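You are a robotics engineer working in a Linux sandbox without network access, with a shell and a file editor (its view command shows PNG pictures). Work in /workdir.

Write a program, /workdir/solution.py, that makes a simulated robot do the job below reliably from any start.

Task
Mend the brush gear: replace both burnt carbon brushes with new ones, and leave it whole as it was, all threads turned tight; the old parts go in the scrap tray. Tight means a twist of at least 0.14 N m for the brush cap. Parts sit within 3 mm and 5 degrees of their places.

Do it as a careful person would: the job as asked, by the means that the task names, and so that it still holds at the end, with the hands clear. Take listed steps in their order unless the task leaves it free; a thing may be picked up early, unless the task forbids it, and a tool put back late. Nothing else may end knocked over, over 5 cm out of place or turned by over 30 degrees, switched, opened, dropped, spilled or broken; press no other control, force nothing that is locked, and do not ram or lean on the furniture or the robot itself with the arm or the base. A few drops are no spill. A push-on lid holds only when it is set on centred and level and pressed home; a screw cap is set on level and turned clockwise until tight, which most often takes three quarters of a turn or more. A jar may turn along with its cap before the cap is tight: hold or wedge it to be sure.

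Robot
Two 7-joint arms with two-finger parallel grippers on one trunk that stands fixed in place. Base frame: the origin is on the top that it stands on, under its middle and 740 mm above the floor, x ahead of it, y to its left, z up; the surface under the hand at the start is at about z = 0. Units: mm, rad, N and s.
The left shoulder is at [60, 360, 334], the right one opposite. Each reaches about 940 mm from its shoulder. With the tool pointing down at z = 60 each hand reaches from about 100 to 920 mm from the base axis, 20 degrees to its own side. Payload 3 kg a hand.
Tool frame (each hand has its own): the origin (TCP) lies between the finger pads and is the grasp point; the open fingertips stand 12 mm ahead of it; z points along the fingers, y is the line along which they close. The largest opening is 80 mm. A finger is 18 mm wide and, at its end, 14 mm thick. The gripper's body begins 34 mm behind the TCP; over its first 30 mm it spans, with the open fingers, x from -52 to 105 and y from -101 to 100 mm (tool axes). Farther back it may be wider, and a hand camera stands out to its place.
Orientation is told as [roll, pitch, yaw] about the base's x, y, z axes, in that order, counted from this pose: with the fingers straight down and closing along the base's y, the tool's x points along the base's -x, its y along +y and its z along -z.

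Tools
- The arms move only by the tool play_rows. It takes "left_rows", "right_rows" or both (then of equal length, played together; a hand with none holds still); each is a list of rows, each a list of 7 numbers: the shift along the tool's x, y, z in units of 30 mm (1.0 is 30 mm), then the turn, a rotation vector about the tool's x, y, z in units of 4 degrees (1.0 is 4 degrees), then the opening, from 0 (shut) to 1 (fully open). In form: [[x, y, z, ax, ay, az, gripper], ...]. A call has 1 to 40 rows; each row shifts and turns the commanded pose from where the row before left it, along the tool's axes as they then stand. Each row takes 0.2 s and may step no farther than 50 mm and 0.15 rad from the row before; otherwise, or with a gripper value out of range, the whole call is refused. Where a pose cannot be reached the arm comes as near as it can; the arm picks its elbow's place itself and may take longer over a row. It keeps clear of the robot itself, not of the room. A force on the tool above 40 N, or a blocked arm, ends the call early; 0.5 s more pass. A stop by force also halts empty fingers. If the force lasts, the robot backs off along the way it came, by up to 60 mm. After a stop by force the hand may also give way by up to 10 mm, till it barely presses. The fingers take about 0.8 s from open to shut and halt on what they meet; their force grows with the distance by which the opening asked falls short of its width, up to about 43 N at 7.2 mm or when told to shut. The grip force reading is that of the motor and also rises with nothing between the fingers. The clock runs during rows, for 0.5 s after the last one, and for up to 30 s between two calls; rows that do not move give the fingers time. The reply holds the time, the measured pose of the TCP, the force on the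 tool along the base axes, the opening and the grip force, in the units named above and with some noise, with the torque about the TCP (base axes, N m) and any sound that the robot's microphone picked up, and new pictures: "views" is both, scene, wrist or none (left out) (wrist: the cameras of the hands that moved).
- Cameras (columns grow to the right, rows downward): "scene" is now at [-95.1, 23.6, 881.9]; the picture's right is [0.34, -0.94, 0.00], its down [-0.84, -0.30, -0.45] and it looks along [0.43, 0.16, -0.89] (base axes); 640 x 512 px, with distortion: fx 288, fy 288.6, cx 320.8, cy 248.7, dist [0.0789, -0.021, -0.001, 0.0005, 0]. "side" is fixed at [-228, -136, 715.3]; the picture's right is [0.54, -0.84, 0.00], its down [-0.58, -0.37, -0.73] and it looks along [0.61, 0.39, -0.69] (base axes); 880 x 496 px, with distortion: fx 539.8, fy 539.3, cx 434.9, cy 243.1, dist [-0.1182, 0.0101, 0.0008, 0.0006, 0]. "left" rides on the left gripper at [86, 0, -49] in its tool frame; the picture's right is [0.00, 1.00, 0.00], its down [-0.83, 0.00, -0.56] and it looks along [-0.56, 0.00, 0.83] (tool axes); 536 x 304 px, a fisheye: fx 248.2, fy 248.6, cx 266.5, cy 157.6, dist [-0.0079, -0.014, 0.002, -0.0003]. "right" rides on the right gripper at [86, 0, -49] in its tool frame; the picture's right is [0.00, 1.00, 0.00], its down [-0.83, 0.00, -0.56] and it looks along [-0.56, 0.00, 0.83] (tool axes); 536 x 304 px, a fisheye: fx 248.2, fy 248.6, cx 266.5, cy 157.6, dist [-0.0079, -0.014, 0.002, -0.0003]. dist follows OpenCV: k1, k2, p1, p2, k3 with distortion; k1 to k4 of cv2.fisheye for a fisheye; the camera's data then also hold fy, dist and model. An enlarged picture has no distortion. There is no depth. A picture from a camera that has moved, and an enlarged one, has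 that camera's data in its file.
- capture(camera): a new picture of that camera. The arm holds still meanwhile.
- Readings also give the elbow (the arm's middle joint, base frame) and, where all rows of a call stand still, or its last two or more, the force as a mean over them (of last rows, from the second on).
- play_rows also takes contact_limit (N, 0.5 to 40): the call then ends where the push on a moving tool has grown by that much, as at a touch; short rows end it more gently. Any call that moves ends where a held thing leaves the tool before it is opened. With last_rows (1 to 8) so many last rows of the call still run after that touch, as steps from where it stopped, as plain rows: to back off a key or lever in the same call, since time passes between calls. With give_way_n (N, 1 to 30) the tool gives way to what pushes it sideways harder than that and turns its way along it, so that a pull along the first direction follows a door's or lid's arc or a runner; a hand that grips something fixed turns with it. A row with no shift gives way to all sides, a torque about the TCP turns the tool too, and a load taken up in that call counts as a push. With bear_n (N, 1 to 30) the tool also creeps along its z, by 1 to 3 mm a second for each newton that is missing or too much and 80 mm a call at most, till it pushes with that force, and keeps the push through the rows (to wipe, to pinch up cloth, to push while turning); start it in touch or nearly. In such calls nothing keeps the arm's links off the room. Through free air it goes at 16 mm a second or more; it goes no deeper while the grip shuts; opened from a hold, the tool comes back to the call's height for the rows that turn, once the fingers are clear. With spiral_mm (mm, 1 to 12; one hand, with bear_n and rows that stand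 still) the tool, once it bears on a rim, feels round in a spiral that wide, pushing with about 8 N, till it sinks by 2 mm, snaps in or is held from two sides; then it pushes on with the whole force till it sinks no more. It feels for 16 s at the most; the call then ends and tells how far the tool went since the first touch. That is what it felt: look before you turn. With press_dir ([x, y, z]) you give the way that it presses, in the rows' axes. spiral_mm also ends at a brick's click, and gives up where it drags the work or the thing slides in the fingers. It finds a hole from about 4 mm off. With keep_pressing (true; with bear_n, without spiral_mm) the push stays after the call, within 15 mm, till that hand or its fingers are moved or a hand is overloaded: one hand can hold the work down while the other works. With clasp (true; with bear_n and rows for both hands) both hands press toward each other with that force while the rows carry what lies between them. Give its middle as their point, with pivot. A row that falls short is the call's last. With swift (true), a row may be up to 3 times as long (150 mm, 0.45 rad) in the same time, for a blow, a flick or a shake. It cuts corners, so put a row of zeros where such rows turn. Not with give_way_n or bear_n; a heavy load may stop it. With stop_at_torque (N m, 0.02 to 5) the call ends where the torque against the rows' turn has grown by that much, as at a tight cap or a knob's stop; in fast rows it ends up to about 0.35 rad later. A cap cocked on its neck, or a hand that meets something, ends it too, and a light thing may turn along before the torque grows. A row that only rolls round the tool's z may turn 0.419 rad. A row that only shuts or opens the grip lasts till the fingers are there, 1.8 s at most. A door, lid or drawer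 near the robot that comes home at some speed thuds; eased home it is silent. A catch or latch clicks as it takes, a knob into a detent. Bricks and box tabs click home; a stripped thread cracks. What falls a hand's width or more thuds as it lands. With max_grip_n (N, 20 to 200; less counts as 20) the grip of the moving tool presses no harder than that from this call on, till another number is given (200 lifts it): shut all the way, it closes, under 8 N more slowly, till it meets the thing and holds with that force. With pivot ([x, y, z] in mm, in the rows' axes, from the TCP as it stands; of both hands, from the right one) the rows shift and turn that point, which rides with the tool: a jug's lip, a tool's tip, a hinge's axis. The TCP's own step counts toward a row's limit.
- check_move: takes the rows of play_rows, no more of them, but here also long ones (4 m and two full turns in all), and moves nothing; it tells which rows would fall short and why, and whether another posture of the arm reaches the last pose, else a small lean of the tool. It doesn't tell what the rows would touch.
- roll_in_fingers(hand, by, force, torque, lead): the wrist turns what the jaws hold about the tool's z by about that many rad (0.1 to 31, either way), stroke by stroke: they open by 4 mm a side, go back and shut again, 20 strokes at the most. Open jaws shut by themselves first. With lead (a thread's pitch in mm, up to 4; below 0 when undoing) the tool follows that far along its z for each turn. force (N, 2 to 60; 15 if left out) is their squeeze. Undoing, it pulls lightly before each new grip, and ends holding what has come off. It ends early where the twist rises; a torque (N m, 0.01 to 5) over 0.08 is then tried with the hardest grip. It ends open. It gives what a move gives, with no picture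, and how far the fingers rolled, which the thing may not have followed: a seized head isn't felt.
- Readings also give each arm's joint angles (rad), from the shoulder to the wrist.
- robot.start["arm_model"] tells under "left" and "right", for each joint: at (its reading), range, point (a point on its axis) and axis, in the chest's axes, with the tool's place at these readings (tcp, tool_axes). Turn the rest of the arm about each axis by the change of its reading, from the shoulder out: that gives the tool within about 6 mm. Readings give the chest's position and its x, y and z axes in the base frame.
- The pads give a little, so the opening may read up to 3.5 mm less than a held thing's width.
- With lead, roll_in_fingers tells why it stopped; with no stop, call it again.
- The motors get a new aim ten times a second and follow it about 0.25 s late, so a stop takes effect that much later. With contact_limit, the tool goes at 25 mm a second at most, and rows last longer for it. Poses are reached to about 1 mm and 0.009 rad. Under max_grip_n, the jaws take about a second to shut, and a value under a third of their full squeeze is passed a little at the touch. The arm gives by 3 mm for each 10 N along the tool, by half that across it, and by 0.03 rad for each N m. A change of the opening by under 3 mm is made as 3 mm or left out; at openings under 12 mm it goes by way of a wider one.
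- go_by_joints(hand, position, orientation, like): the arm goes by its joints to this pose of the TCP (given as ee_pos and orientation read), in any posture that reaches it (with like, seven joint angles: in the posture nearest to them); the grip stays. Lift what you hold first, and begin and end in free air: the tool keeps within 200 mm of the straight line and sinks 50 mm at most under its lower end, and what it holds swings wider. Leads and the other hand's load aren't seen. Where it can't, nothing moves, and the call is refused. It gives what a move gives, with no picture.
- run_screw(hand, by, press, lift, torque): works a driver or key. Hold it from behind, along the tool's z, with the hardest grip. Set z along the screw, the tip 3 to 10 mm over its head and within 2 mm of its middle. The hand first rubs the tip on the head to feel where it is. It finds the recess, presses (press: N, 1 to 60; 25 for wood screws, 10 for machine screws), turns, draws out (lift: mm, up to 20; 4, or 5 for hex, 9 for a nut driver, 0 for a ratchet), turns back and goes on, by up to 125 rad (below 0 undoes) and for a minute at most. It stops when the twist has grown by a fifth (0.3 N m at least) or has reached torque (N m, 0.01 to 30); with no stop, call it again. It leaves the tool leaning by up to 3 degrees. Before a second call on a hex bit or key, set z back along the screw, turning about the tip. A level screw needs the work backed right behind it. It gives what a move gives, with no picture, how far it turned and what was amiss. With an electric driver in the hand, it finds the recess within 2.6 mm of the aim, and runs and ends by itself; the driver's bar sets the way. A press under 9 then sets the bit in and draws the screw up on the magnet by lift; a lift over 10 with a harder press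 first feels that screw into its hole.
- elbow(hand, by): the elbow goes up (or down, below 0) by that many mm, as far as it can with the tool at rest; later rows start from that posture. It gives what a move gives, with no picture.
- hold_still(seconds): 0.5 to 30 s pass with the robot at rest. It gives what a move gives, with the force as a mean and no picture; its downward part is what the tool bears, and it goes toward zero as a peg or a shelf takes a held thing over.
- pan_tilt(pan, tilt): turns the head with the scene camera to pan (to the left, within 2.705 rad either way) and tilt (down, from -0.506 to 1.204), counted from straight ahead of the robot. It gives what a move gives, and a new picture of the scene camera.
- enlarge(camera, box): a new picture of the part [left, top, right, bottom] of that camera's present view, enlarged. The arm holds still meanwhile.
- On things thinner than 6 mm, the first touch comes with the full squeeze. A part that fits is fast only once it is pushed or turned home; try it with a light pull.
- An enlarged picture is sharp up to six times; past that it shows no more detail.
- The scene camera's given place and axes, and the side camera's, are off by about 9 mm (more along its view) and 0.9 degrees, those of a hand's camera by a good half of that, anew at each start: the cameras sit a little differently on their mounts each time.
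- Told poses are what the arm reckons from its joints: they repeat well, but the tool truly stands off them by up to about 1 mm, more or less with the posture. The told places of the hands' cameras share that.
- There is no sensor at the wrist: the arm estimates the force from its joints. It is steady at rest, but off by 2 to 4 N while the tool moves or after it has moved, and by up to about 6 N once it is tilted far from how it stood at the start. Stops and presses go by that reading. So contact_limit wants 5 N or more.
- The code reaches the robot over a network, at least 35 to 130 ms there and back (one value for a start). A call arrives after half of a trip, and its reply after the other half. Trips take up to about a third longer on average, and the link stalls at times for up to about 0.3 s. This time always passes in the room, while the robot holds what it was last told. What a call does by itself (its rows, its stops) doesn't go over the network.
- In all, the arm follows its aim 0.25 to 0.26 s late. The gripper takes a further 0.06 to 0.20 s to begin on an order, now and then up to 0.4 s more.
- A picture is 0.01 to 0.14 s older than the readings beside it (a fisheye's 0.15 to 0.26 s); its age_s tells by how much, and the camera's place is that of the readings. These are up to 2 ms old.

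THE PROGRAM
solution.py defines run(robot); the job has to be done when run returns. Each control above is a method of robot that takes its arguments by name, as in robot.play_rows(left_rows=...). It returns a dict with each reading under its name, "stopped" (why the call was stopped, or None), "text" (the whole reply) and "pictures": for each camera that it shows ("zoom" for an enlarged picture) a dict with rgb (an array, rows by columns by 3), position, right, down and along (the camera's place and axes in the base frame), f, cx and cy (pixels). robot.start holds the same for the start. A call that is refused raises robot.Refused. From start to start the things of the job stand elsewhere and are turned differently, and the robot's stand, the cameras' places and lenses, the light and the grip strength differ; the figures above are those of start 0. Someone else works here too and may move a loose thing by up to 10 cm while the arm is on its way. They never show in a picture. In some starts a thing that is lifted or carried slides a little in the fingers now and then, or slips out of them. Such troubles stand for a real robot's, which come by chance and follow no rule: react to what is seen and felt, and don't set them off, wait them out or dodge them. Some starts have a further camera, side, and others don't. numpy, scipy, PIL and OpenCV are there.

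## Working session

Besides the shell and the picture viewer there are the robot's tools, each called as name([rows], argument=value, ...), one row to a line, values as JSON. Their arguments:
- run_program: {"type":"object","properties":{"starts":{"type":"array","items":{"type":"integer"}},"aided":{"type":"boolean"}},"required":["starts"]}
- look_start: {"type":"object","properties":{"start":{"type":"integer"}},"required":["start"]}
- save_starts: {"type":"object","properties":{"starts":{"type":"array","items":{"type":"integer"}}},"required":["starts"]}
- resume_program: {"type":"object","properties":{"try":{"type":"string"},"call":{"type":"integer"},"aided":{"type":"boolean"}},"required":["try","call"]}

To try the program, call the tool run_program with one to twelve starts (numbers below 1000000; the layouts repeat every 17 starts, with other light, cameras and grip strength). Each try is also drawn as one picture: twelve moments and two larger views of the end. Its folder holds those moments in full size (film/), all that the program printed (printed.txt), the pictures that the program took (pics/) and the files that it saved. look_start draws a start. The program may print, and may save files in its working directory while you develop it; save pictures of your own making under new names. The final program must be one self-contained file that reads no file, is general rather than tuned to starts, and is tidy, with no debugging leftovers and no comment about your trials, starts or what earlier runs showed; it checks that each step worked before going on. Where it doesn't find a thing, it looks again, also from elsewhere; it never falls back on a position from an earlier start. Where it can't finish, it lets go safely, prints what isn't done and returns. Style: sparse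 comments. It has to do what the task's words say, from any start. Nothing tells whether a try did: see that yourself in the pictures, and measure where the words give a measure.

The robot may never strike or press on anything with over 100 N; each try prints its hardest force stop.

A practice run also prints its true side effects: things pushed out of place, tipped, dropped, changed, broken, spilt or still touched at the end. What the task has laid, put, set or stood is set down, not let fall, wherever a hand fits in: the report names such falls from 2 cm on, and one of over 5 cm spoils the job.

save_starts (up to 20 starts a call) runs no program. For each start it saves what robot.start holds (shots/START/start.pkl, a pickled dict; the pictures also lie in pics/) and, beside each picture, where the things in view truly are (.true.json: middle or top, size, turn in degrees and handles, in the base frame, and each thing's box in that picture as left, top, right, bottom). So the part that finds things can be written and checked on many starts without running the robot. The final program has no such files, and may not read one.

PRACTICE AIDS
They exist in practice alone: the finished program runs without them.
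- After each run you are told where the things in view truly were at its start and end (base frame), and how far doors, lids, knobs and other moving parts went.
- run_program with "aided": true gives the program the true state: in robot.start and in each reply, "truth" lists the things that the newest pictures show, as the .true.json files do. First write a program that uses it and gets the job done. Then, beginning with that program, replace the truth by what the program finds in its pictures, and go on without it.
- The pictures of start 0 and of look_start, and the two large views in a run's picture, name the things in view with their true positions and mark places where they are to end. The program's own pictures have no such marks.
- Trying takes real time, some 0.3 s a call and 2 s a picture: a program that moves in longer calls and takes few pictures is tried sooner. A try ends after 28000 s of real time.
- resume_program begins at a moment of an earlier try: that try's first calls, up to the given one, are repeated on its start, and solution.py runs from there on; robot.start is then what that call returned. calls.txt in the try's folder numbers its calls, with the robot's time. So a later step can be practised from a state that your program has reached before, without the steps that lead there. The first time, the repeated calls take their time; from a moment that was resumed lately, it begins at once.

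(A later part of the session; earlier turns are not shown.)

```bash
cd /workdir; grep -c "SHUN" runs/0[5-8]*/log.txt | grep -v ":0"; grep -h "SHUN" runs/0[5-8]*/log.txt | cut -c1-220
```

```text
runs/051_start29/log.txt:4
runs/051_start63/log.txt:1
runs/051_start65/log.txt:128
runs/052_start83/log.txt:11
runs/054_start1/log.txt:4
runs/054_start70/log.txt:12
runs/055_start103/log.txt:4
runs/055_start104/log.txt:12
runs/055_start105/log.txt:2
runs/056_start109/log.txt:8
runs/056_start112/log.txt:2
runs/056_start113/log.txt:2
runs/056_start115/log.txt:33
runs/057_start122/log.txt:2
runs/057_start131/log.txt:3
runs/066_start151/log.txt:1
runs/067_start151/log.txt:1
runs/068_start162/log.txt:20
runs/068_start164/log.txt:3
runs/075_start171/log.txt:2
runs/075_start173/log.txt:2
runs/075_start174/log.txt:43
runs/077_start174/log.txt:6
runs/078_start174/log.txt:37
runs/079_start174/log.txt:14
runs/080_start182/log.txt:1
runs/080_start183/log.txt:1
runs/080_start185/log.txt:4
runs/080_start188/log.txt:9
runs/080_start189/log.txt:60
runs/080_start190/log.txt:5
runs/080_start191/log.txt:11
  t513.9 n0 p[303.4 105.9 199.6] y-18.6 p0.0 w11.9 f[ 1.8 -0.9 -1.3] tz0.04 e[ 120. -257.  638.] j0.1 SHUN
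  t573.0 n0 p[305.7 106.5 198.4] y11.4 p0.2 w11.9 f[ 0.9 -1.7 -0.8] tz-0.09 e[ 130. -258.  636.] j0.4 SHUN
  t641.9 n0 p[304.5 105.1 199.8] y191.1 p-0.2 w11.9 f[-0.2 -0.2 -0.7] tz0.1 e[ 135. -264.  637.] j0.5 SHUN
  t702.4 n0 p[303.9 105.1 199.5] y161.0 p0.1 w31.5 f[ 1.7 -0.8 -0.1] tz0.03 e[ 131. -262.  637.] j0.4 SHUN
  t550.0 n0 p[305.2 107.4 199.8] y-17.4 p0.1 w12.0 f[0.2 0.3 0.5] tz-0.15 e[ 130. -259.  637.] j0.4 SHUN
  t108.0 n0 p[302.8 106.8 199.1] y52.1 p-0.2 w37.2 f[-0.7  0.1  1.1] tz-0.04 e[ 127. -259.  637.] j0.3 SHUN
  t128.2 n0 p[303.3 106.8 200.2] y22.0 p-0.1 w19.0 f[0.2 2.5 3.7] tz-0.06 e[ 131. -261.  637.] j0.4 SHUN
  t131.0 n0 p[303.4 106.7 200.1] y22.0 p-0.1 w19.0 f[0.2 2.6 3.6] tz-0.07 e[ 131. -261.  637.] j0.4 SHUN
  t134.2 n0 p[303.4 106.7 200.1] y22.0 p-0.1 w19.0 f[0.2 2.6 3.6] tz-0.06 e[ 131. -261.  637.] j0.4 SHUN
  t136.9 n0 p[303.4 106.7 200.1] y22.0 p-0.1 w19.0 f[0.2 2.6 3.6] tz-0.06 e[ 131. -261.  637.] j0.4 SHUN
  t139.6 n0 p[303.4 106.7 200.1] y22.0 p-0.1 w19.0 f[0.1 2.6 3.7] tz-0.07 e[ 131. -261.  637.] j0.4 SHUN
  t142.2 n0 p[303.4 106.7 200.1] y22.0 p-0.1 w19.0 f[0.1 2.6 3.6] tz-0.06 e[ 131. -261.  637.] j0.4 SHUN
  t146.6 n0 p[303.3 106.6 199.9] y-8.1 p-0.2 w19.0 f[-0.7  0.1  0.6] tz0.18 e[ 130. -260.  637.] j0.4 SHUN
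  t149.4 n0 p[303.3 106.6 199.9] y-8.1 p-0.2 w19.0 f[-0.7  0.2  0.6] tz0.18 e[ 130. -260.  637.] j0.4 SHUN
  t155.7 n0 p[303.3 106.6 199.9] y-8.1 p-0.2 w19.0 f[-0.6  0.   0.7] tz0.18 e[ 130. -260.  637.] j0.4 SHUN
  t158.5 n0 p[303.3 106.6 199.9] y-8.1 p-0.2 w19.0 f[-0.6  0.   0.6] tz0.2 e[ 130. -260.  637.] j0.4 SHUN
  t163.1 n0 p[303.1 106.8 199.6] y21.7 p-0.1 w19.0 f[0.7 1.2 0.1] tz-0.04 e[ 131. -261.  637.] j0.4 SHUN
  t167.5 n0 p[303.1 106.5 200.4] y-8.2 p-0.2 w19.0 f[0.7 0.  0.4] tz-0.08 e[ 129. -261.  637.] j0.4 SHUN
  t170.2 n0 p[303.1 106.5 200.4] y-8.2 p-0.2 w19.0 f[0.7 0.  0.4] tz-0.07 e[ 129. -261.  637.] j0.4 SHUN
  t173.5 n0 p[303.1 106.5 200.4] y-8.2 p-0.2 w19.0 f[0.7 0.  0.4] tz-0.09 e[ 129. -261.  637.] j0.4 SHUN
  t179.7 n0 p[303.3 106.5 200.1] y52.0 p0.0 w19.0 f[-0.4 -0.1  1.5] tz-0.11 e[ 133. -262.  637.] j0.5 SHUN
  t253.7 n0 p[302.1 106.7 199.5] y21.7 p0.1 w19.0 f[0.3 1.3 1.8] tz-0.11 e[ 131. -261.  637.] j0.4 SHUN
  t257.5 n0 p[303.3 106.9 199.5] y21.7 p-0.0 w19.0 f[-0.5  1.7  1.7] tz-0.04 e[ 131. -261.  637.] j0.4 SHUN
  t261.3 n0 p[303.3 106.9 199.5] y21.7 p-0.0 w19.0 f[-0.5  1.7  1.7] tz-0.05 e[ 131. -261.  637.] j0.4 SHUN
  t264.3 n0 p[303.3 106.9 199.5] y21.7 p-0.0 w19.0 f[-0.5  1.8  1.7] tz-0.04 e[ 131. -261.  637.] j0.4 SHUN
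  t269.1 n0 p[303.4 106.7 199.6] y-8.3 p-0.0 w19.0 f[-0.9  0.4  1. ] tz0.14 e[ 130. -260.  637.] j0.4 SHUN
  t273.6 n0 p[302.9 107.  200.2] y21.3 p0.1 w19.0 f[-2.3  1.2  1. ] tz0.08 e[ 131. -261.  637.] j0.4 SHUN
  t278.2 n0 p[303.1 106.8 200.3] y-8.2 p0.1 w19.0 f[0.4 1.5 1.8] tz0.05 e[ 129. -261.  637.] j0.4 SHUN
  t281.0 n0 p[303.1 106.8 200.3] y-8.2 p0.1 w19.0 f[0.5 1.5 1.8] tz0.04 e[ 129. -261.  637.] j0.4 SHUN
  t287.9 n0 p[303.1 106.8 200.3] y-8.2 p0.1 w19.0 f[0.5 1.5 1.8] tz0.05 e[ 129. -261.  637.] j0.4 SHUN
  t292.4 n0 p[302.9 106.9 199.8] y21.9 p0.1 w19.0 f[-0.7  0.9  0.2] tz0.1 e[ 131. -261.  637.] j0.4 SHUN
  t296.9 n0 p[303.1 106.7 200. ] y-8.3 p0.1 w19.0 f[-1.  -2.   0.1] tz0.13 e[ 129. -261.  637.] j0.4 SHUN
  t300.0 n0 p[303.1 106.7 200. ] y-8.3 p0.1 w19.0 f[-1.  -1.9  0.1] tz0.14 e[ 129. -261.  637.] j0.4 SHUN
  t303.0 n0 p[303.1 106.7 200. ] y-8.3 p0.1 w19.0 f[-1.  -1.9  0. ] tz0.13 e[ 129. -261.  637.] j0.4 SHUN
  t309.1 n0 p[303.1 106.7 199.5] y51.4 p0.1 w19.0 f[-1.1  1.  -1. ] tz0.05 e[ 133. -262.  637.] j0.5 SHUN
  t582.8 n0 p[301.8 107.3 201.2] y21.4 p0.3 w19.0 f[-0.4 -0.5  1.7] tz-0.04 e[ 126. -259.  637.] j0.3 SHUN
  t586.8 n0 p[302.4 107.8 199.9] y20.9 p-0.3 w19.0 f[-1.  -0.5  2.4] tz0.17 e[ 129. -261.  637.] j0.4 SHUN
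  t589.8 n0 p[302.4 106.8 199.9] y20.9 p-0.0 w19.0 f[-0.1 -0.8  2.4] tz-0.08 e[ 130. -261.  637.] j0.4 SHUN
  t593.5 n0 p[302.4 106.8 199.9] y20.9 p-0.0 w19.0 f[-0.1 -0.9  2.4] tz-0.07 e[ 130. -261.  637.] j0.4 SHUN
  t596.5 n0 p[302.4 106.8 199.9] y20.9 p-0.0 w19.0 f[ 0.  -0.8  2.4] tz-0.07 e[ 130. -261.  637.] j0.4 SHUN
  t600.9 n0 p[302.6 107.1 200. ] y-8.9 p-0.0 w19.0 f[-1.  -0.2  0.7] tz-0.06 e[ 128. -260.  637.] j0.4 SHUN
  t606.4 n0 p[302.8 106.9 200. ] y50.8 p0.1 w19.0 f[-0.3 -0.1  1.3] tz0.05 e[ 135. -263.  637.] j0.5 SHUN
  t609.5 n0 p[302.8 106.8 200. ] y50.8 p0.1 w19.0 f[-0.3 -0.3  1.4] tz0.04 e[ 135. -263.  637.] j0.5 SHUN
  t688.4 n0 p[304.1 106.9 200. ] y200.9 p-0.0 w19.3 f[-0.8  1.1  1.5] tz-0.16 e[ 131. -261.  637.] j0.4 SHUN
  t691.8 n0 p[302.9 106.6 199.9] y200.9 p-0.0 w19.3 f[-0.4  0.2  1.3] tz-0.12 e[ 131. -261.  637.] j0.4 SHUN
  t694.5 n0 p[302.9 106.6 199.9] y200.9 p-0.1 w19.3 f[-0.4  0.1  1.2] tz-0.12 e[ 131. -261.  637.] j0.4 SHUN
  t697.3 n0 p[302.9 106.6 199.9] y200.9 p-0.0 w19.3 f[-0.4  0.2  1.3] tz-0.13 e[ 131. -261.  637.] j0.4 SHUN
  t700.5 n0 p[302.9 106.6 199.9] y200.9 p-0.0 w19.3 f[-0.5  0.1  1.3] tz-0.12 e[ 131. -261.  637.] j0.4 SHUN
  t703.3 n0 p[302.9 106.6 199.9] y200.9 p-0.0 w19.3 f[-0.4  0.   1.3] tz-0.12 e[ 131. -261.  637.] j0.4 SHUN
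  t708.1 n0 p[303.  106.4 200.2] y171.1 p-0.1 w19.3 f[-1.3 -1.5  1.6] tz-0.12 e[ 129. -261.  637.] j0.4 SHUN
  t781.4 n0 p[303.3 107.3 200.4] y21.3 p-0.1 w19.0 f[0.2 1.6 0.4] tz0.06 e[ 131. -261.  637.] j0.4 SHUN
  t784.6 n0 p[302.6 106.4 200. ] y21.3 p-0.1 w19.0 f[0.2 2.3 0.7] tz0.1 e[ 131. -261.  637.] j0.4 SHUN
  t787.7 n0 p[304.8 106.8 200.1] y21.3 p-0.1 w19.0 f[-0.2  2.1  0.4] tz0.1 e[ 132. -261.  637.] j0.4 SHUN
  t790.7 n0 p[302.9 106.6 200.9] y21.3 p-0.1 w19.0 f[-0.3  1.9  0.3] tz0.0 e[ 130. -262.  637.] j0.4 SHUN
  t793.6 n0 p[303.6 106.6 200.6] y21.3 p-0.1 w19.0 f[-0.7  1.9  0.6] tz0.02 e[ 131. -261.  637.] j0.4 SHUN
  t798.2 n0 p[303.4 107.2 199.6] y-8.3 p-0.1 w19.0 f[ 0.  -1.3  1.1] tz-0.05 e[ 130. -260.  637.] j0.4 SHUN
  t802.7 n0 p[303.3 107.  199.8] y21.1 p-0.0 w19.0 f[-0.1 -1.2  0. ] tz-0.1 e[ 131. -261.  637.] j0.4 SHUN
  t807.2 n0 p[303.4 106.7 199.9] y-8.8 p-0.0 w19.0 f[-0.6 -0.1  1.9] tz0.03 e[ 130. -260.  637.] j0.4 SHUN
  t814.1 n0 p[303.5 106.7 199.9] y-8.8 p-0.0 w19.0 f[-0.7  0.   2. ] tz0.03 e[ 130. -260.  637.] j0.4 SHUN
  t817.5 n0 p[303.5 106.7 199.9] y-8.8 p-0.0 w19.0 f[-0.6  0.   2. ] tz0.03 e[ 130. -260.  637.] j0.4 SHUN
  t894.3 n0 p[303.3 106.7 199.9] y171.2 p0.0 w31.4 f[-1.  -0.4  1.4] tz-0.14 e[ 129. -259.  637.] j0.4 SHUN
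  t922.2 n0 p[303.3 107.3 199.4] y21.2 p-0.0 w19.0 f[ 0.5 -0.6  0.9] tz0.12 e[ 131. -261.  637.] j0.4 SHUN
  t925.8 n0 p[303.4 107.2 200.3] y21.3 p-0.0 w19.0 f[ 1.4 -0.7  0.9] tz0.03 e[ 130. -261.  637.] j0.4 SHUN
  t928.9 n0 p[303.4 107.2 200.3] y21.3 p-0.1 w19.0 f[ 1.4 -0.7  0.9] tz0.02 e[ 130. -261.  637.] j0.4 SHUN
  t931.5 n0 p[303.4 107.2 200.3] y21.3 p-0.0 w19.0 f[ 1.4 -0.7  0.9] tz0.02 e[ 130. -261.  637.] j0.4 SHUN
  t934.2 n0 p[303.4 107.2 200.3] y21.3 p-0.0 w19.0 f[ 1.3 -0.8  1. ] tz0.04 e[ 130. -261.  637.] j0.4 SHUN
  t937.3 n0 p[303.4 107.2 200.3] y21.3 p-0.1 w19.0 f[ 1.3 -0.7  1. ] tz0.04 e[ 130. -261.  637.] j0.4 SHUN
  t941.6 n0 p[303.3 107.1 200.6] y-9.2 p0.2 w19.0 f[0. 0. 1.] tz-0.01 e[ 129. -260.  637.] j0.4 SHUN
  t944.5 n0 p[303.3 107.1 200.6] y-9.2 p0.2 w19.0 f[0.1 0.  1. ] tz0.0 e[ 129. -260.  637.] j0.4 SHUN
  t951.2 n0 p[303.3 107.1 200.6] y-9.2 p0.2 w19.0 f[0.  0.  1.1] tz-0.01 e[ 129. -260.  637.] j0.4 SHUN
  t954.2 n0 p[303.3 107.1 200.6] y-9.2 p0.2 w19.0 f[0.  0.1 1.1] tz-0.01 e[ 129. -260.  637.] j0.4 SHUN
  t992.9 n0 p[302.3 106.8 200.1] y20.8 p-0.2 w19.0 f[1.  0.2 3. ] tz-0.01 e[ 129. -261.  637.] j0.4 SHUN
  t996.1 n0 p[303.3 107.  199.8] y20.8 p-0.2 w19.0 f[0.7 0.  2.3] tz-0.02 e[ 130. -260.  637.] j0.4 SHUN
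  t999.2 n0 p[303.3 107.  199.8] y20.8 p-0.2 w19.0 f[0.7 0.1 2.4] tz-0.02 e[ 130. -260.  637.] j0.4 SHUN
  t1001.8 n0 p[303.3 107.  199.8] y20.8 p-0.2 w19.0 f[0.6 0.1 2.3] tz-0.02 e[ 130. -260.  637.] j0.4 SHUN
  t1004.5 n0 p[303.3 107.  199.8] y20.8 p-0.2 w19.0 f[0.6 0.  2.3] tz-0.01 e[ 130. -260.  637.] j0.4 SHUN
  t1009.4 n0 p[303.3 107.3 200.1] y-9.2 p-0.2 w19.0 f[ 0.1  0.7 -0.6] tz0.02 e[ 128. -260.  637.] j0.4 SHUN
  t1013.8 n0 p[303.  107.2 200.9] y20.9 p-0.1 w19.0 f[-1.9  0.8  0.9] tz0.06 e[ 129. -261.  637.] j0.4 SHUN
  t1018.3 n0 p[303.5 107.3 200.1] y-9.2 p-0.1 w19.0 f[ 0.8 -1.4 -0.5] tz0.16 e[ 128. -260.  637.] j0.4 SHUN
  t1026.0 n0 p[303.5 107.3 200.1] y-9.2 p-0.1 w19.0 f[ 0.8 -1.5 -0.5] tz0.16 e[ 128. -260.  637.] j0.4 SHUN
  t1029.4 n0 p[303.5 107.3 200.1] y-9.2 p-0.1 w19.0 f[ 0.8 -1.5 -0.5] tz0.16 e[ 128. -260.  637.] j0.4 SHUN
  t1066.3 n0 p[302.9 106.4 200. ] y21.0 p-0.0 w19.0 f[-1.4  1.6  1.1] tz-0.05 e[ 131. -261.  637.] j0.4 SHUN
  t1069.2 n0 p[302.8 106.5 199.9] y21.0 p-0.0 w19.0 f[-1.4  1.6  1. ] tz-0.04 e[ 130. -261.  637.] j0.4 SHUN
  t1072.2 n0 p[302.8 106.5 199.9] y21.0 p-0.0 w19.0 f[-1.4  1.6  1.1] tz-0.05 e[ 130. -261.  637.] j0.4 SHUN
  t1074.8 n0 p[302.8 106.5 199.9] y21.0 p-0.0 w19.0 f[-1.4  1.6  1.1] tz-0.06 e[ 130. -261.  637.] j0.4 SHUN
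  t1077.5 n0 p[302.8 106.5 199.9] y21.0 p-0.0 w19.0 f[-1.4  1.7  1.2] tz-0.05 e[ 130. -261.  637.] j0.4 SHUN
  t1082.1 n0 p[303.5 106.6 200.5] y-9.0 p-0.0 w19.0 f[-2.1 -1.4  2.1] tz-0.04 e[ 129. -260.  637.] j0.4 SHUN
  t1086.5 n0 p[303.3 106.7 200.2] y21.3 p0.1 w19.0 f[-2.8 -0.4  1.3] tz0.07 e[ 131. -261.  637.] j0.4 SHUN
  t1091.0 n0 p[303.3 106.5 200.3] y-8.5 p-0.0 w19.0 f[0.4 1.4 1.3] tz0.03 e[ 129. -260.  637.] j0.4 SHUN
  t1096.8 n0 p[303.3 106.5 200.3] y-8.5 p-0.0 w19.0 f[0.5 1.4 1.4] tz0.03 e[ 129. -260.  637.] j0.4 SHUN
  t1099.7 n0 p[303.3 106.5 200.2] y-8.5 p-0.0 w19.0 f[0.5 1.6 1.4] tz0.03 e[ 129. -260.  637.] j0.4 SHUN
  t1138.5 n0 p[303.4 106.8 199.6] y21.6 p-0.0 w19.0 f[-2.1  0.3  0.4] tz-0.09 e[ 128. -260.  637.] j0.4 SHUN
  t1141.1 n0 p[303.  106.6 200.5] y22.1 p0.0 w19.0 f[-1.5  0.3  0.6] tz-0.19 e[ 128. -260.  638.] j0.4 SHUN
  t1144.2 n0 p[303.  106.6 200.5] y22.1 p0.0 w19.0 f[-1.5  0.3  0.5] tz-0.19 e[ 128. -260.  638.] j0.4 SHUN
  t1147.0 n0 p[303.  106.6 200.5] y22.1 p0.0 w19.0 f[-1.5  0.3  0.6] tz-0.19 e[ 128. -260.  638.] j0.4 SHUN
  t1149.6 n0 p[303.1 106.6 200.7] y22.1 p0.0 w19.0 f[-0.8  0.3  0.7] tz-0.15 e[ 131. -262.  637.] j0.4 SHUN
  t1152.2 n0 p[303.  106.6 200.5] y22.1 p0.0 w19.0 f[-0.9  0.4  0.7] tz-0.16 e[ 131. -262.  637.] j0.4 SHUN
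  t1157.1 n0 p[303.  106.6 200.7] y-7.7 p-0.1 w19.0 f[-1.6  1.7  0.1] tz0.01 e[ 129. -261.  638.] j0.4 SHUN
  t1161.5 n0 p[302.9 106.6 200.4] y21.7 p-0.0 w19.0 f[ 0.  -1.1  0.4] tz0.01 e[ 131. -262.  637.] j0.4 SHUN
  t1169.2 n0 p[302.8 106.6 200.4] y-8.4 p-0.1 w19.0 f[ 1.5 -0.2  1.1] tz0.19 e[ 130. -261.  637.] j0.4 SHUN
  t1172.0 n0 p[302.8 106.6 200.4] y-8.4 p-0.1 w19.0 f[ 1.5 -0.2  1.2] tz0.18 e[ 130. -261.  637.] j0.4 SHUN
  t1175.0 n0 p[302.8 106.6 200.4] y-8.4 p-0.1 w19.0 f[ 1.5 -0.2  1.1] tz0.19 e[ 130. -261.  637.] j0.4 SHUN
  t1213.8 n0 p[303.  106.2 199.6] y22.0 p0.1 w19.0 f[-0.5  0.6  0. ] tz0.03 e[ 130. -260.  637.] j0.4 SHUN
  t1216.9 n0 p[303.7 107.5 200.2] y22.1 p0.1 w19.0 f[ 0.1  0.2 -0.4] tz-0.07 e[ 130. -260.  637.] j0.4 SHUN
  t1220.4 n0 p[303.1 106.3 200.1] y22.1 p0.1 w19.0 f[0.4 0.7 0.2] tz0.1 e[ 129. -260.  637.] j0.4 SHUN
  t1223.1 n0 p[303.1 106.3 200.1] y22.1 p0.1 w19.0 f[0.4 0.7 0.2] tz0.11 e[ 129. -260.  637.] j0.4 SHUN
  t1225.7 n0 p[303.1 106.3 200.1] y22.1 p0.1 w19.0 f[0.3 0.7 0.2] tz0.1 e[ 129. -260.  637.] j0.4 SHUN
  t1228.3 n0 p[303.1 106.3 200.1] y22.1 p0.1 w19.0 f[0.3 0.8 0.1] tz0.1 e[ 129. -260.  637.] j0.4 SHUN
  t1233.1 n0 p[304.7 107.1 200.1] y-7.9 p-0.0 w19.0 f[-0.8 -1.8  2. ] tz-0.13 e[ 133. -261.  637.] j0.5 SHUN
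  t1237.8 n0 p[302.9 107.  200. ] y21.8 p0.1 w19.0 f[ 0.7 -0.5  3.2] tz-0.15 e[ 133. -263.  637.] j0.5 SHUN
  t1245.0 n0 p[303.4 106.5 200.3] y-8.0 p0.1 w19.0 f[0.1 2.1 2.6] tz-0.13 e[ 132. -262.  637.] j0.5 SHUN
  t1247.6 n0 p[303.4 106.5 200.3] y-8.0 p0.1 w19.0 f[0.1 2.1 2.6] tz-0.13 e[ 132. -262.  637.] j0.5 SHUN
  t1250.6 n0 p[303.4 106.5 200.3] y-8.0 p0.1 w19.0 f[0.1 2.1 2.7] tz-0.13 e[ 132. -262.  637.] j0.5 SHUN
  t1290.9 n0 p[303.2 106.7 199.5] y22.6 p-0.0 w19.3 f[-1.8 -1.7  2.6] tz-0.03 e[ 130. -261.  637.] j0.4 SHUN
  t1294.0 n0 p[303.3 106.7 200.5] y22.6 p-0.0 w19.3 f[-2.  -1.2  2.3] tz-0.09 e[ 130. -261.  637.] j0.4 SHUN
  t1296.7 n0 p[303.3 106.7 200.5] y22.6 p-0.0 w19.3 f[-2.1 -1.3  2.3] tz-0.08 e[ 130. -261.  637.] j0.4 SHUN
  t1299.8 n0 p[303.3 106.7 200.5] y22.6 p-0.0 w19.3 f[-2.  -1.2  2.3] tz-0.09 e[ 130. -261.  637.] j0.4 SHUN
  t1302.5 n0 p[303.3 106.7 200.5] y22.6 p-0.0 w19.3 f[-2.  -1.3  2.4] tz-0.09 e[ 130. -261.  637.] j0.4 SHUN
  t1307.4 n0 p[303.4 107.  200.6] y-7.6 p-0.1 w19.3 f[-0.4  1.2  1.3] tz0.04 e[ 128. -260.  637.] j0.4 SHUN
  t1311.8 n0 p[303.7 106.8 200.5] y22.5 p0.1 w19.3 f[-0.8  0.   3.9] tz0.15 e[ 130. -261.  637.] j0.4 SHUN
  t1316.3 n0 p[303.6 106.8 200.6] y-7.7 p-0.0 w19.3 f[ 0.1 -1.   3.1] tz-0.07 e[ 128. -260.  637.] j0.4 SHUN
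  t1321.7 n0 p[303.6 106.8 200.6] y-7.7 p-0.0 w19.3 f[ 0.2 -1.   3.1] tz-0.07 e[ 128. -260.  637.] j0.4 SHUN
  t1325.3 n0 p[303.6 106.8 200.6] y-7.7 p-0.0 w19.3 f[ 0.2 -1.   3.1] tz-0.07 e[ 128. -260.  637.] j0.4 SHUN
  t1375.8 n0 p[303.5 106.9 200. ] y22.5 p-0.2 w19.3 f[-1.4  1.7  1.2] tz-0.02 e[ 131. -261.  637.] j0.4 SHUN
  t1378.9 n0 p[303.4 107.  200.1] y22.6 p-0.2 w19.3 f[-1.4  1.7  1.3] tz-0.03 e[ 131. -261.  637.] j0.4 SHUN
  t1381.5 n0 p[303.4 107.  200.1] y22.6 p-0.2 w19.3 f[-1.4  1.8  1.3] tz-0.03 e[ 131. -261.  637.] j0.4 SHUN
  t1384.7 n0 p[303.4 107.  200.1] y22.6 p-0.2 w19.3 f[-1.5  1.7  1.2] tz-0.02 e[ 131. -261.  637.] j0.4 SHUN
  t1387.4 n0 p[303.4 107.  200.1] y22.6 p-0.2 w19.3 f[-1.5  1.8  1.3] tz-0.02 e[ 131. -261.  637.] j0.4 SHUN
  t1390.5 n0 p[303.4 107.  200.1] y22.6 p-0.2 w19.3 f[-1.4  1.7  1.2] tz-0.02 e[ 131. -261.  637.] j0.4 SHUN
  t1394.8 n0 p[303.2 106.9 200.2] y-7.4 p-0.2 w19.3 f[-0.8 -0.1  1.2] tz-0.19 e[ 129. -260.  637.] j0.4 SHUN
  t1397.8 n0 p[303.2 106.9 200.2] y-7.4 p-0.2 w19.3 f[-0.8 -0.1  1.2] tz-0.19 e[ 129. -260.  637.] j0.4 SHUN
  t1403.9 n0 p[303.2 106.9 200.2] y-7.4 p-0.2 w19.3 f[-0.7 -0.2  1.3] tz-0.19 e[ 129. -260.  637.] j0.4 SHUN
< truncated lines 165-352 >
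...2 e[ 167. -241.  619.] j0.5,-0.2,0.8 SHUN
  t408.9 n0 p[341.6 139.2 199.2] y5.9 p-0.3 w29.7 f[ 2.  -0.5  0.6] tz-0.11 e[ 163. -239.  620.] j0.4,-0.1,0.8 SHUN
  t420.4 n0 p[341.1 139.3 200. ] y185.8 p-0.1 w29.7 f[ 1.3 -1.3  1.9] tz-0.05 e[ 170. -244.  619.] j0.5,-0.2,0.8 SHUN
  t424.6 n0 p[340.8 139.6 199.9] y156.0 p-0.1 w29.7 f[ 1.9 -1.3  0.9] tz-0.14 e[ 166. -240.  619.] j0.5,-0.2,0.8 SHUN
  t433.3 n0 p[340.9 139.6 199.2] y5.7 p0.0 w29.7 f[ 1.9 -1.   2.3] tz-0.01 e[ 161. -238.  620.] j0.4,-0.1,0.8 SHUN
  t436.2 n0 p[340.8 139.6 200.1] y5.7 p0.0 w29.7 f[ 1.4 -1.   1.2] tz-0.02 e[ 164. -240.  619.] j0.4,-0.2,0.8 SHUN
  t438.8 n0 p[340.9 139.6 200. ] y5.7 p0.0 w29.7 f[ 1.3 -1.   1.2] tz-0.01 e[ 164. -240.  619.] j0.4,-0.2,0.8 SHUN
  t441.3 n0 p[340.9 139.6 200. ] y5.7 p0.0 w29.7 f[ 1.4 -1.   1.2] tz-0.01 e[ 164. -240.  619.] j0.4,-0.2,0.8 SHUN
  t443.9 n0 p[340.9 139.6 200. ] y5.7 p0.0 w29.7 f[ 1.4 -1.   1.2] tz-0.01 e[ 164. -240.  619.] j0.4,-0.2,0.8 SHUN
  t448.4 n0 p[341.3 139.6 199.8] y35.7 p-0.1 w29.7 f[ 1.7  0.2 -0.2] tz0.02 e[ 169. -242.  618.] j0.5,-0.2,0.8 SHUN
  t460.1 n0 p[341.6 140.1 199.6] y215.8 p0.1 w29.7 f[ 2.6 -0.8  1.7] tz-0.01 e[ 166. -240.  619.] j0.5,-0.2,0.8 SHUN
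  t470.5 n0 p[341.9 139.7 199.5] y35.6 p0.1 w29.7 f[ 1.6 -0.5  0.4] tz-0.15 e[ 164. -239.  619.] j0.4,-0.2,0.8 SHUN
  t482.1 n0 p[341.5 139.7 200.2] y215.6 p0.2 w29.7 f[ 0.8 -1.4  0.4] tz-0.12 e[ 171. -244.  618.] j0.5,-0.2,0.8 SHUN
  t492.5 n0 p[341.2 139.3 199.9] y35.7 p-0.2 w29.7 f[2.1 0.7 0.5] tz-0.04 e[ 163. -239.  620.] j0.4,-0.1,0.8 SHUN
  t500.6 n0 p[340.7 139.9 199.5] y155.7 p0.1 w29.7 f[2.6 0.7 1.9] tz-0.09 e[ 170. -242.  618.] j0.5,-0.2,0.8 SHUN
  t505.5 n0 p[341.7 140.  199.9] y185.7 p0.1 w29.7 f[ 3.5 -0.5  0.7] tz-0.04 e[ 171. -243.  618.] j0.5,-0.2,0.8 SHUN
  t509.7 n0 p[341.5 140.1 199.8] y155.9 p0.1 w29.7 f[ 1.2 -0.3  1.1] tz-0.03 e[ 166. -240.  619.] j0.5,-0.2,0.8 SHUN
  t513.9 n0 p[341.8 139.9 200.2] y185.8 p0.1 w29.7 f[ 2.5 -0.4  0.2] tz-0.1 e[ 168. -242.  619.] j0.5,-0.2,0.8 SHUN
  t518.9 n0 p[340.6 140.  199.7] y125.8 p-0.0 w29.7 f[ 0.4 -0.2  1.2] tz-0.07 e[ 163. -239.  619.] j0.4,-0.1,0.8 SHUN
  t521.7 n0 p[340.5 140.  199.6] y125.8 p-0.0 w29.7 f[ 0.5 -0.2  1.1] tz-0.07 e[ 163. -239.  619.] j0.4,-0.1,0.8 SHUN
  t525.9 n0 p[341.8 139.6 199.6] y155.8 p0.1 w29.7 f[ 2.8 -0.3 -0.5] tz0.03 e[ 169. -242.  618.] j0.5,-0.2,0.8 SHUN
  t530.1 n0 p[341.7 139.7 199.5] y125.9 p-0.0 w29.7 f[ 2.8  0.2 -0.7] tz-0.01 e[ 164. -239.  619.] j0.4,-0.2,0.8 SHUN
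  t538.3 n0 p[341.7 139.3 200.5] y6.0 p-0.3 w29.7 f[ 1.9 -0.6  0.4] tz-0.06 e[ 163. -240.  620.] j0.4,-0.2,0.8 SHUN
  t540.9 n0 p[341.4 140.  200.2] y6.0 p-0.2 w29.7 f[ 2.4 -0.4  0.6] tz-0.05 e[ 163. -239.  619.] j0.4,-0.2,0.8 SHUN
  t344.2 n0 p[340.6 140.3 199.8] y5.7 p-0.1 w29.7 f[ 2.6 -1.8  1.3] tz-0.07 e[ 163. -239.  619.] j0.4,-0.1,0.8 SHUN
  t347.1 n0 p[341.8 139.4 199.5] y5.7 p-0.1 w29.7 f[ 2.  -2.7  1. ] tz-0.06 e[ 163. -239.  619.] j0.4,-0.1,0.8 SHUN
  t350.3 n0 p[341.8 139.4 199.5] y5.7 p-0.1 w29.7 f[ 2.  -2.6  1. ] tz-0.05 e[ 163. -239.  619.] j0.4,-0.1,0.8 SHUN
  t353.7 n0 p[341.8 139.4 199.5] y5.7 p-0.1 w29.7 f[ 1.9 -2.7  0.9] tz-0.04 e[ 163. -239.  619.] j0.4,-0.1,0.8 SHUN
  t357.0 n0 p[341.8 139.4 199.5] y5.7 p-0.1 w29.7 f[ 2.  -2.6  0.9] tz-0.04 e[ 163. -239.  619.] j0.4,-0.1,0.8 SHUN
  t360.3 n0 p[341.8 139.4 199.6] y5.7 p-0.1 w29.7 f[ 1.9 -2.6  0.9] tz-0.05 e[ 163. -239.  619.] j0.4,-0.1,0.8 SHUN
  t425.2 n0 p[340.2 138.8 200.9] y123.2 p0.2 w0.0 f[ 3.2 -0.4  2.7] tz0.04 e[ 164. -241.  620.] j0.4,-0.2,0.8 SHUN
  t429.3 n0 p[341.  139.5 200. ] y153.7 p-0.3 w0.0 f[ 2.4 -2.4 -0.4] tz0.02 e[ 167. -242.  619.] j0.5,-0.2,0.8 SHUN
  t433.4 n0 p[341.2 139.6 199.6] y183.3 p-0.0 w0.0 f[ 2.8 -0.9  1.9] tz0.08 e[ 169. -242.  618.] j0.5,-0.2,0.8 SHUN
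  t437.6 n0 p[341.4 139.5 199.9] y153.3 p-0.0 w0.0 f[0.8 0.4 1.4] tz-0.11 e[ 165. -240.  619.] j0.4,-0.2,0.8 SHUN
  t441.8 n0 p[340.6 140.2 199.6] y123.6 p-0.1 w0.0 f[ 3.8 -0.6  0.9] tz-0.13 e[ 164. -239.  619.] j0.4,-0.1,0.8 SHUN
  t446.9 n0 p[341.3 139.8 199.8] y183.8 p-0.0 w0.0 f[ 3.5 -1.2 -0.2] tz-0.02 e[ 169. -242.  618.] j0.5,-0.2,0.8 SHUN
  t455.6 n0 p[341.  139.9 199.6] y33.6 p-0.2 w0.0 f[ 1.8 -0.4  2.3] tz-0.01 e[ 164. -239.  619.] j0.4,-0.2,0.8 SHUN
  t466.8 n0 p[341.  140.6 199.7] y213.4 p0.1 w0.0 f[ 1.8  0.8 -0.1] tz0.04 e[ 170. -242.  618.] j0.5,-0.2,0.8 SHUN
  t535.5 n0 p[303.2 108.5 200.3] y248.1 p0.2 w19.1 f[ 1.5 -0.2 -0.1] tz0.22 e[ 133. -261.  637.] j0.5,-0.1,0.7 SHUN
  t540.7 n0 p[303.8 104.8 199.8] y119.8 p-0.0 w61.9 f[-1.4  0.3 -0.4] tz0.01 e[ 129. -261.  638.] j0.4,-0.1,0.7 SHUN
  t502.5 n0 p[303.3 104.3 200.6] y92.0 p0.0 w80.0 f[-1.   1.8 -2.1] tz0.09 e[ 129. -262.  638.] j0.4,-0.1,0.7 SHUN
  t505.1 n0 p[304.8 106.1 200.5] y92.5 p-0.1 w80.0 f[-0.4  2.2 -1.7] tz0.05 e[ 130. -261.  637.] j0.4,-0.1,0.7 SHUN
  t514.6 n0 p[304.6 106.  199.3] y272.7 p0.1 w80.0 f[-0.4  2.4 -0.1] tz0.2 e[ 134. -263.  637.] j0.5,-0.1,0.7 SHUN
  t524.6 n0 p[304.6 106.  200.4] y92.8 p0.3 w80.0 f[-0.5  1.9  0.1] tz0.09 e[ 130. -261.  637.] j0.4,-0.1,0.7 SHUN
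  t289.9 n0 p[338.6 138.8 200.5] y148.5 p-0.1 w29.8 f[0.3 0.2 0.7] tz0.06 e[ 162. -241.  620.] j0.4,-0.1,0.8 SHUN
  t299.7 n0 p[338.8 139.  200.1] y-31.5 p0.1 w29.8 f[1.2 0.3 1.3] tz-0.2 e[ 160. -239.  621.] j0.4,-0.1,0.8 SHUN
  t305.8 n0 p[338.3 139.  200.2] y58.3 p-0.1 w29.8 f[ 0.2 -0.1  0.2] tz-0.11 e[ 165. -242.  620.] j0.5,-0.2,0.8 SHUN
  t317.0 n0 p[338.5 138.8 200.2] y238.5 p0.1 w29.8 f[-0.3 -0.2  0. ] tz0.03 e[ 161. -240.  620.] j0.4,-0.1,0.8 SHUN
  t578.6 n0 p[338.9 138.3 199.5] y112.6 p0.1 w79.3 f[-1.2  1.2  0.5] tz-0.08 e[ 162. -240.  620.] j0.4,-0.1,0.8 SHUN
  t582.2 n0 p[338.1 139.1 199.7] y112.1 p0.1 w79.3 f[0.9 0.5 0.4] tz-0.09 e[ 161. -240.  620.] j0.4,-0.2,0.8 SHUN
  t585.1 n0 p[338.1 139.1 199.6] y112.1 p0.1 w79.3 f[0.6 0.6 0.6] tz-0.09 e[ 161. -240.  620.] j0.4,-0.2,0.8 SHUN
  t587.7 n0 p[338.1 139.1 199.6] y112.1 p0.1 w79.3 f[0.7 0.4 0.3] tz-0.08 e[ 161. -240.  620.] j0.4,-0.2,0.8 SHUN
  t590.5 n0 p[338.1 139.1 199.6] y112.1 p0.1 w79.3 f[0.7 0.5 0.4] tz-0.08 e[ 161. -240.  620.] j0.4,-0.2,0.8 SHUN
  t609.4 n0 p[338.8 139.9 199.2] y155.8 p0.5 w79.5 f[ 0.4  0.7 -0.8] tz0.07 e[ 164. -240.  620.] j0.4,-0.2,0.8 SHUN
  t613.4 n0 p[338.8 140.9 200.7] y186.2 p-0.2 w79.5 f[ 0.8  1.2 -0.8] tz0.0 e[ 167. -241.  619.] j0.5,-0.2,0.8 SHUN
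  t617.0 n0 p[339.  140.5 200.4] y156.1 p0.1 w79.5 f[ 0.5  2.1 -0.5] tz-0.02 e[ 162. -239.  620.] j0.4,-0.2,0.8 SHUN
  t620.7 n0 p[338.6 140.8 200.6] y186.0 p0.0 w79.5 f[-1.1  0.3 -1. ] tz0.19 e[ 168. -242.  619.] j0.5,-0.2,0.8 SHUN
  t622.7 n0 p[338.6 140.8 200.6] y186.0 p0.0 w79.5 f[-1.2  0.2 -1. ] tz0.2 e[ 168. -242.  619.] j0.5,-0.2,0.8 SHUN
  t626.4 n0 p[338.8 140.8 200.4] y155.9 p-0.2 w79.5 f[ 0.8  0.  -1.1] tz-0.01 e[ 164. -239.  619.] j0.4,-0.1,0.8 SHUN
  t630.0 n0 p[338.6 140.9 200.4] y186.0 p0.0 w79.5 f[-0.3  1.   0.5] tz0.05 e[ 169. -242.  618.] j0.5,-0.2,0.8 SHUN
  t639.5 n0 p[338.8 140.8 200.2] y6.0 p-0.0 w79.5 f[ 0.2  0.2 -1.1] tz0.13 e[ 162. -239.  619.] j0.4,-0.1,0.8 SHUN
  t649.3 n0 p[338.4 141.  200.6] y156.0 p0.1 w79.5 f[ 0.6  1.5 -0.5] tz0.1 e[ 167. -241.  619.] j0.5,-0.2,0.8 SHUN
  t653.1 n0 p[338.4 140.7 200.3] y185.9 p-0.1 w79.5 f[ 0.3  0.5 -1.9] tz0.21 e[ 168. -241.  619.] j0.5,-0.2,0.8 SHUN
  t662.7 n0 p[339.2 140.6 199.7] y6.0 p-0.0 w79.5 f[-0.8  1.  -0.4] tz0.1 e[ 163. -238.  619.] j0.4,-0.2,0.8 SHUN
  t664.8 n0 p[337.8 141.1 199.6] y6.0 p0.1 w79.5 f[-0.4  0.6 -0.3] tz0.21 e[ 163. -238.  619.] j0.4,-0.1,0.8 SHUN
  t674.2 n0 p[339.3 140.5 199.3] y155.8 p-0.0 w79.5 f[ 0.5  1.  -0.6] tz0.26 e[ 165. -240.  619.] j0.5,-0.2,0.8 SHUN
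  t682.9 n0 p[339.4 140.3 199.3] y6.2 p-0.2 w79.5 f[-0.1  0.6 -0.6] tz0.05 e[ 163. -239.  619.] j0.4,-0.2,0.8 SHUN
  t685.8 n0 p[339.  140.6 200.2] y6.2 p-0.1 w79.5 f[ 0.1  0.6 -0.6] tz0.13 e[ 162. -239.  620.] j0.4,-0.1,0.8 SHUN
  t687.8 n0 p[339.  140.6 200.2] y6.2 p-0.1 w79.5 f[ 0.1  0.6 -0.6] tz0.14 e[ 162. -239.  620.] j0.4,-0.1,0.8 SHUN
  t697.0 n0 p[338.8 140.4 200.3] y155.8 p0.0 w79.5 f[ 0.6  0.9 -0.7] tz0.2 e[ 169. -243.  619.] j0.5,-0.2,0.8 SHUN
  t699.0 n0 p[338.8 140.4 200.3] y155.8 p0.0 w79.5 f[ 0.7  0.8 -0.8] tz0.18 e[ 169. -243.  619.] j0.5,-0.2,0.8 SHUN
  t705.7 n0 p[339.1 140.2 200. ] y36.1 p0.1 w79.5 f[-1.3  0.9 -0.8] tz0.14 e[ 163. -239.  619.] j0.4,-0.1,0.8 SHUN
  t716.0 n0 p[338.8 140.4 200.2] y216.0 p-0.0 w79.5 f[-0.4  0.9 -1.1] tz0.09 e[ 168. -242.  619.] j0.5,-0.2,0.8 SHUN
  t725.6 n0 p[338.8 140.3 199.1] y36.1 p-0.0 w79.5 f[-0.2  0.9 -0.4] tz0.12 e[ 163. -239.  619.] j0.4,-0.1,0.8 SHUN
  t736.3 n0 p[338.4 140.1 200.7] y215.8 p-0.1 w79.5 f[ 0.5 -0.2 -0.4] tz0.13 e[ 167. -242.  619.] j0.5,-0.2,0.8 SHUN
  t746.0 n0 p[338.  140.2 199.6] y35.9 p0.1 w79.5 f[ 0.4  0.8 -1. ] tz0.07 e[ 163. -239.  619.] j0.4,-0.2,0.8 SHUN
  t756.2 n0 p[338.  140.5 199.5] y215.9 p-0.2 w79.5 f[-0.9  1.5 -0.3] tz0.09 e[ 167. -241.  619.] j0.5,-0.2,0.8 SHUN
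  t766.2 n0 p[337.9 140.2 199.7] y36.1 p-0.2 w79.5 f[ 0.1  1.1 -0.6] tz0.14 e[ 163. -239.  620.] j0.4,-0.2,0.8 SHUN
  t776.7 n0 p[338.  140.3 200.3] y216.0 p-0.1 w79.5 f[ 0.5  0.8 -1.5] tz0.04 e[ 170. -243.  618.] j0.5,-0.2,0.8 SHUN
  t781.2 n0 p[338.5 140.8 199.8] y156.0 p-0.2 w79.5 f[-0.5 -0.7 -1.4] tz0.02 e[ 163. -239.  619.] j0.4,-0.1,0.8 SHUN
  t784.8 n0 p[339.1 140.5 199.6] y186.0 p-0.1 w79.5 f[ 0.3  0.  -0.1] tz0.1 e[ 168. -242.  618.] j0.5,-0.2,0.8 SHUN
  t788.5 n0 p[339.  140.8 200.1] y156.0 p-0.2 w79.5 f[ 0.5  0.5 -1.3] tz0.17 e[ 164. -239.  619.] j0.4,-0.1,0.8 SHUN
  t792.1 n0 p[338.8 140.8 200. ] y186.1 p-0.1 w79.5 f[ 0.2 -0.1 -1.2] tz0.23 e[ 169. -242.  618.] j0.5,-0.2,0.8 SHUN
  t801.6 n0 p[338.9 140.1 199.5] y6.1 p-0.0 w79.5 f[ 0.3  1.  -0.2] tz0.03 e[ 162. -239.  620.] j0.4,-0.1,0.8 SHUN
  t804.5 n0 p[338.2 141.1 200.2] y6.1 p-0.0 w79.5 f[ 0.7  0.5 -0.2] tz0.03 e[ 162. -239.  619.] j0.4,-0.1,0.8 SHUN
  t807.0 n0 p[338.9 140.4 200.4] y6.1 p-0.0 w79.5 f[ 0.5  0.8 -0.4] tz0.15 e[ 162. -239.  620.] j0.4,-0.1,0.8 SHUN
  t809.0 n0 p[338.9 140.4 200.4] y6.1 p-0.0 w79.5 f[ 0.5  0.9 -0.4] tz0.16 e[ 162. -239.  620.] j0.4,-0.1,0.8 SHUN
  t900.4 n0 p[338.7 140.9 200.1] y125.8 p-0.1 w79.6 f[ 0.2  0.  -2. ] tz0.18 e[ 152. -233.  620.] j0.3,-0.1,0.8 SHUN
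  t902.7 n0 p[338.3 141.1 200.4] y125.9 p-0.1 w79.6 f[-0.7  0.1 -1.3] tz0.05 e[ 164. -240.  619.] j0.4,-0.2,0.8 SHUN
  t907.3 n0 p[339.6 141.  200.4] y185.5 p0.1 w79.6 f[ 0.2  2.1 -0.6] tz0.22 e[ 168. -242.  619.] j0.5,-0.2,0.8 SHUN
  t909.7 n0 p[338.4 140.6 200. ] y186.0 p0.1 w79.6 f[ 0.   1.9 -0.8] tz0.05 e[ 167. -242.  619.] j0.5,-0.2,0.8 SHUN
  t914.3 n0 p[338.6 140.4 199.6] y126.0 p-0.1 w79.6 f[-0.3  1.  -1.1] tz0.18 e[ 163. -239.  619.] j0.4,-0.1,0.8 SHUN
  t916.3 n0 p[338.4 140.5 199.5] y126.1 p-0.1 w79.6 f[-0.3  0.9 -1.1] tz0.17 e[ 163. -239.  619.] j0.4,-0.1,0.8 SHUN
  t918.8 n0 p[338.4 140.5 199.5] y126.1 p-0.1 w79.6 f[-0.3  0.8 -1.1] tz0.19 e[ 163. -239.  619.] j0.4,-0.1,0.8 SHUN
  t921.2 n0 p[338.4 140.5 199.5] y126.1 p-0.1 w79.6 f[-0.3  0.9 -1.1] tz0.18 e[ 163. -239.  619.] j0.4,-0.1,0.8 SHUN
  t923.6 n0 p[338.4 140.5 199.5] y126.1 p-0.1 w79.6 f[-0.2  1.  -1. ] tz0.18 e[ 163. -239.  619.] j0.4,-0.1,0.8 SHUN
  t930.3 n0 p[338.4 140.1 200.3] y215.8 p-0.0 w79.6 f[ 0.2 -0.1 -1. ] tz0.06 e[ 170. -244.  619.] j0.5,-0.2,0.8 SHUN
  t939.8 n0 p[338.  140.4 199.5] y35.8 p0.0 w79.6 f[ 0.6  0.6 -1. ] tz0.13 e[ 163. -239.  620.] j0.4,-0.1,0.8 SHUN
  t950.5 n0 p[338.4 140.2 200.6] y216.0 p-0.0 w79.6 f[ 0.7  0.6 -0.9] tz0.11 e[ 168. -243.  619.] j0.5,-0.2,0.8 SHUN
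  t956.5 n0 p[338.3 140.6 200.2] y125.9 p0.1 w79.6 f[ 1.   0.6 -1.1] tz-0.04 e[ 164. -240.  619.] j0.4,-0.2,0.8 SHUN
  t962.5 n0 p[338.2 140.4 200.7] y216.1 p-0.3 w79.6 f[-0.4  0.6 -1.9] tz0.08 e[ 171. -244.  618.] j0.5,-0.2,0.8 SHUN
  t968.4 n0 p[338.8 140.4 199.8] y126.1 p-0.2 w79.6 f[ 0.5  0.7 -2.4] tz0.0 e[ 165. -240.  619.] j0.4,-0.2,0.8 SHUN
  t975.2 n0 p[338.5 140.8 199.8] y215.8 p-0.1 w79.6 f[ 1.   0.2 -1.1] tz0.2 e[ 169. -242.  618.] j0.5,-0.2,0.8 SHUN
  t977.3 n0 p[338.5 140.8 199.7] y215.8 p-0.1 w79.6 f[ 1.   0.3 -1.1] tz0.2 e[ 169. -242.  618.] j0.5,-0.2,0.8 SHUN
  t986.8 n0 p[338.2 140.3 199.9] y36.0 p-0.2 w79.6 f[ 1.5  0.8 -0.8] tz0.29 e[ 162. -239.  620.] j0.4,-0.1,0.8 SHUN
  t997.1 n0 p[338.9 140.1 200.4] y215.9 p0.1 w79.6 f[ 0.4  0.1 -0.6] tz0.18 e[ 167. -242.  619.] j0.5,-0.2,0.8 SHUN
  t1006.7 n0 p[338.8 139.7 200.3] y36.0 p-0.0 w79.6 f[ 0.8  1.9 -1.3] tz0.2 e[ 162. -239.  620.] j0.4,-0.1,0.8 SHUN
  t1012.7 n0 p[339.  140.9 200.2] y125.7 p0.1 w79.6 f[ 1.4  1.4 -1.6] tz0.04 e[ 171. -243.  618.] j0.5,-0.2,0.8 SHUN
  t1017.3 n0 p[338.9 141.2 199.7] y185.9 p-0.1 w79.6 f[ 0.4  0.3 -1.4] tz0.05 e[ 169. -241.  618.] j0.5,-0.2,0.8 SHUN
  t1021.0 n0 p[338.4 140.7 199.5] y156.0 p0.1 w79.6 f[ 0.8 -0.6 -1.2] tz0.01 e[ 164. -239.  619.] j0.4,-0.2,0.8 SHUN
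  t1028.8 n0 p[338.  140.7 200.3] y35.9 p-0.0 w79.6 f[-0.6  0.2 -1.3] tz0.25 e[ 162. -239.  620.] j0.4,-0.2,0.8 SHUN
  t1054.9 n0 p[338.7 141.1 199.7] y35.9 p-0.2 w31.5 f[ 0.7  0.  -2. ] tz0.18 e[ 167. -241.  619.] j0.5,-0.2,0.8 SHUN
  t1099.7 n0 p[338.8 140.7 200.1] y35.8 p0.1 w31.5 f[ 0.1  1.4 -0.5] tz0.18 e[ 169. -242.  618.] j0.5,-0.2,0.8 SHUN
  t360.4 n0 p[232.3  35.9 199.5] y136.7 p0.1 w29.7 f[-2.   0.5 -0.1] tz0.05 e[  60. -314.  657.] j0.4,0.1,0.7 SHUN
  t367.5 n0 p[232.1  35.8 200.1] y46.6 p-0.1 w29.7 f[-0.6  0.  -0.4] tz0.02 e[  57. -314.  657.] j0.5,0.1,0.7 SHUN
  t450.0 n0 p[232.1  34.9 199.7] y112.4 p0.1 w80.0 f[-1.4  0.9 -1.3] tz0.0 e[  69. -318.  658.] j0.2,0.0,0.7 SHUN
  t456.8 n0 p[232.6  36.1 200.2] y22.7 p-0.4 w80.0 f[ 1.5 -0.1 -1. ] tz0.04 e[  57. -314.  657.] j0.5,0.1,0.7 SHUN
  t476.3 n0 p[211.5  41.3 167.1] y283.2 p-5.4 w80.0 f[-1.6  0.2 -0.9] tz-0.07 e[ 333. -376.  513.] j1.5,-0.9,1.2 SHUN the right forearm leant on something, up to 42 N stopped (right hand): the arm was blocked (forearm on
  t551.5 n0 p[340.5 142.6 198.9] y124.6 p0.2 w80.1 f[-1.7 -0.9  0.2] tz0.11 e[ 167. -238.  618.] j0.4,-0.2,0.8 SHUN
  t555.8 n0 p[340.4 142.9 200.5] y154.8 p0.2 w80.1 f[-1.7 -0.6 -1. ] tz0.04 e[ 168. -240.  618.] j0.5,-0.2,0.8 SHUN
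  t559.8 n0 p[340.7 142.5 200.4] y184.7 p-0.0 w80.1 f[ 0.3 -0.6 -2.7] tz0.2 e[ 170. -241.  617.] j0.5,-0.2,0.8 SHUN
  t563.7 n0 p[340.8 142.6 199.8] y154.7 p-0.0 w80.1 f[-1.3  0.   0.1] tz0.1 e[ 166. -238.  618.] j0.4,-0.2,0.8 SHUN
  t567.6 n0 p[340.4 142.7 199.6] y184.8 p0.1 w80.1 f[-2.3  0.2 -2.1] tz0.06 e[ 171. -241.  617.] j0.5,-0.2,0.8 SHUN
  t576.0 n0 p[340.8 142.9 199.3] y34.9 p-0.1 w80.1 f[-0.8 -0.7 -1.5] tz0.14 e[ 165. -237.  618.] j0.4,-0.2,0.8 SHUN
  t582.8 n0 p[340.3 142.9 199.9] y124.7 p0.1 w80.1 f[-2.  -0.9 -0.8] tz0.0 e[ 170. -240.  617.] j0.5,-0.2,0.8 SHUN
  t590.6 n0 p[340.1 143.2 200.7] y214.8 p0.0 w80.1 f[-2.1 -0.2 -1.3] tz0.12 e[ 162. -236.  619.] j0.4,-0.1,0.8 SHUN
  t595.5 n0 p[340.6 142.2 200.4] y154.8 p-0.1 w80.1 f[-1.1 -1.1  0.3] tz0.11 e[ 167. -239.  618.] j0.5,-0.2,0.8 SHUN
  t602.5 n0 p[341.1 142.6 200.7] y34.9 p-0.0 w80.1 f[-1.7 -1.  -1.8] tz0.12 e[ 163. -237.  619.] j0.4,-0.1,0.8 SHUN
  t613.3 n0 p[341.  142.9 200.4] y214.9 p0.2 w80.1 f[-1.6 -0.9  0. ] tz0.08 e[ 170. -241.  618.] j0.5,-0.2,0.8 SHUN
```

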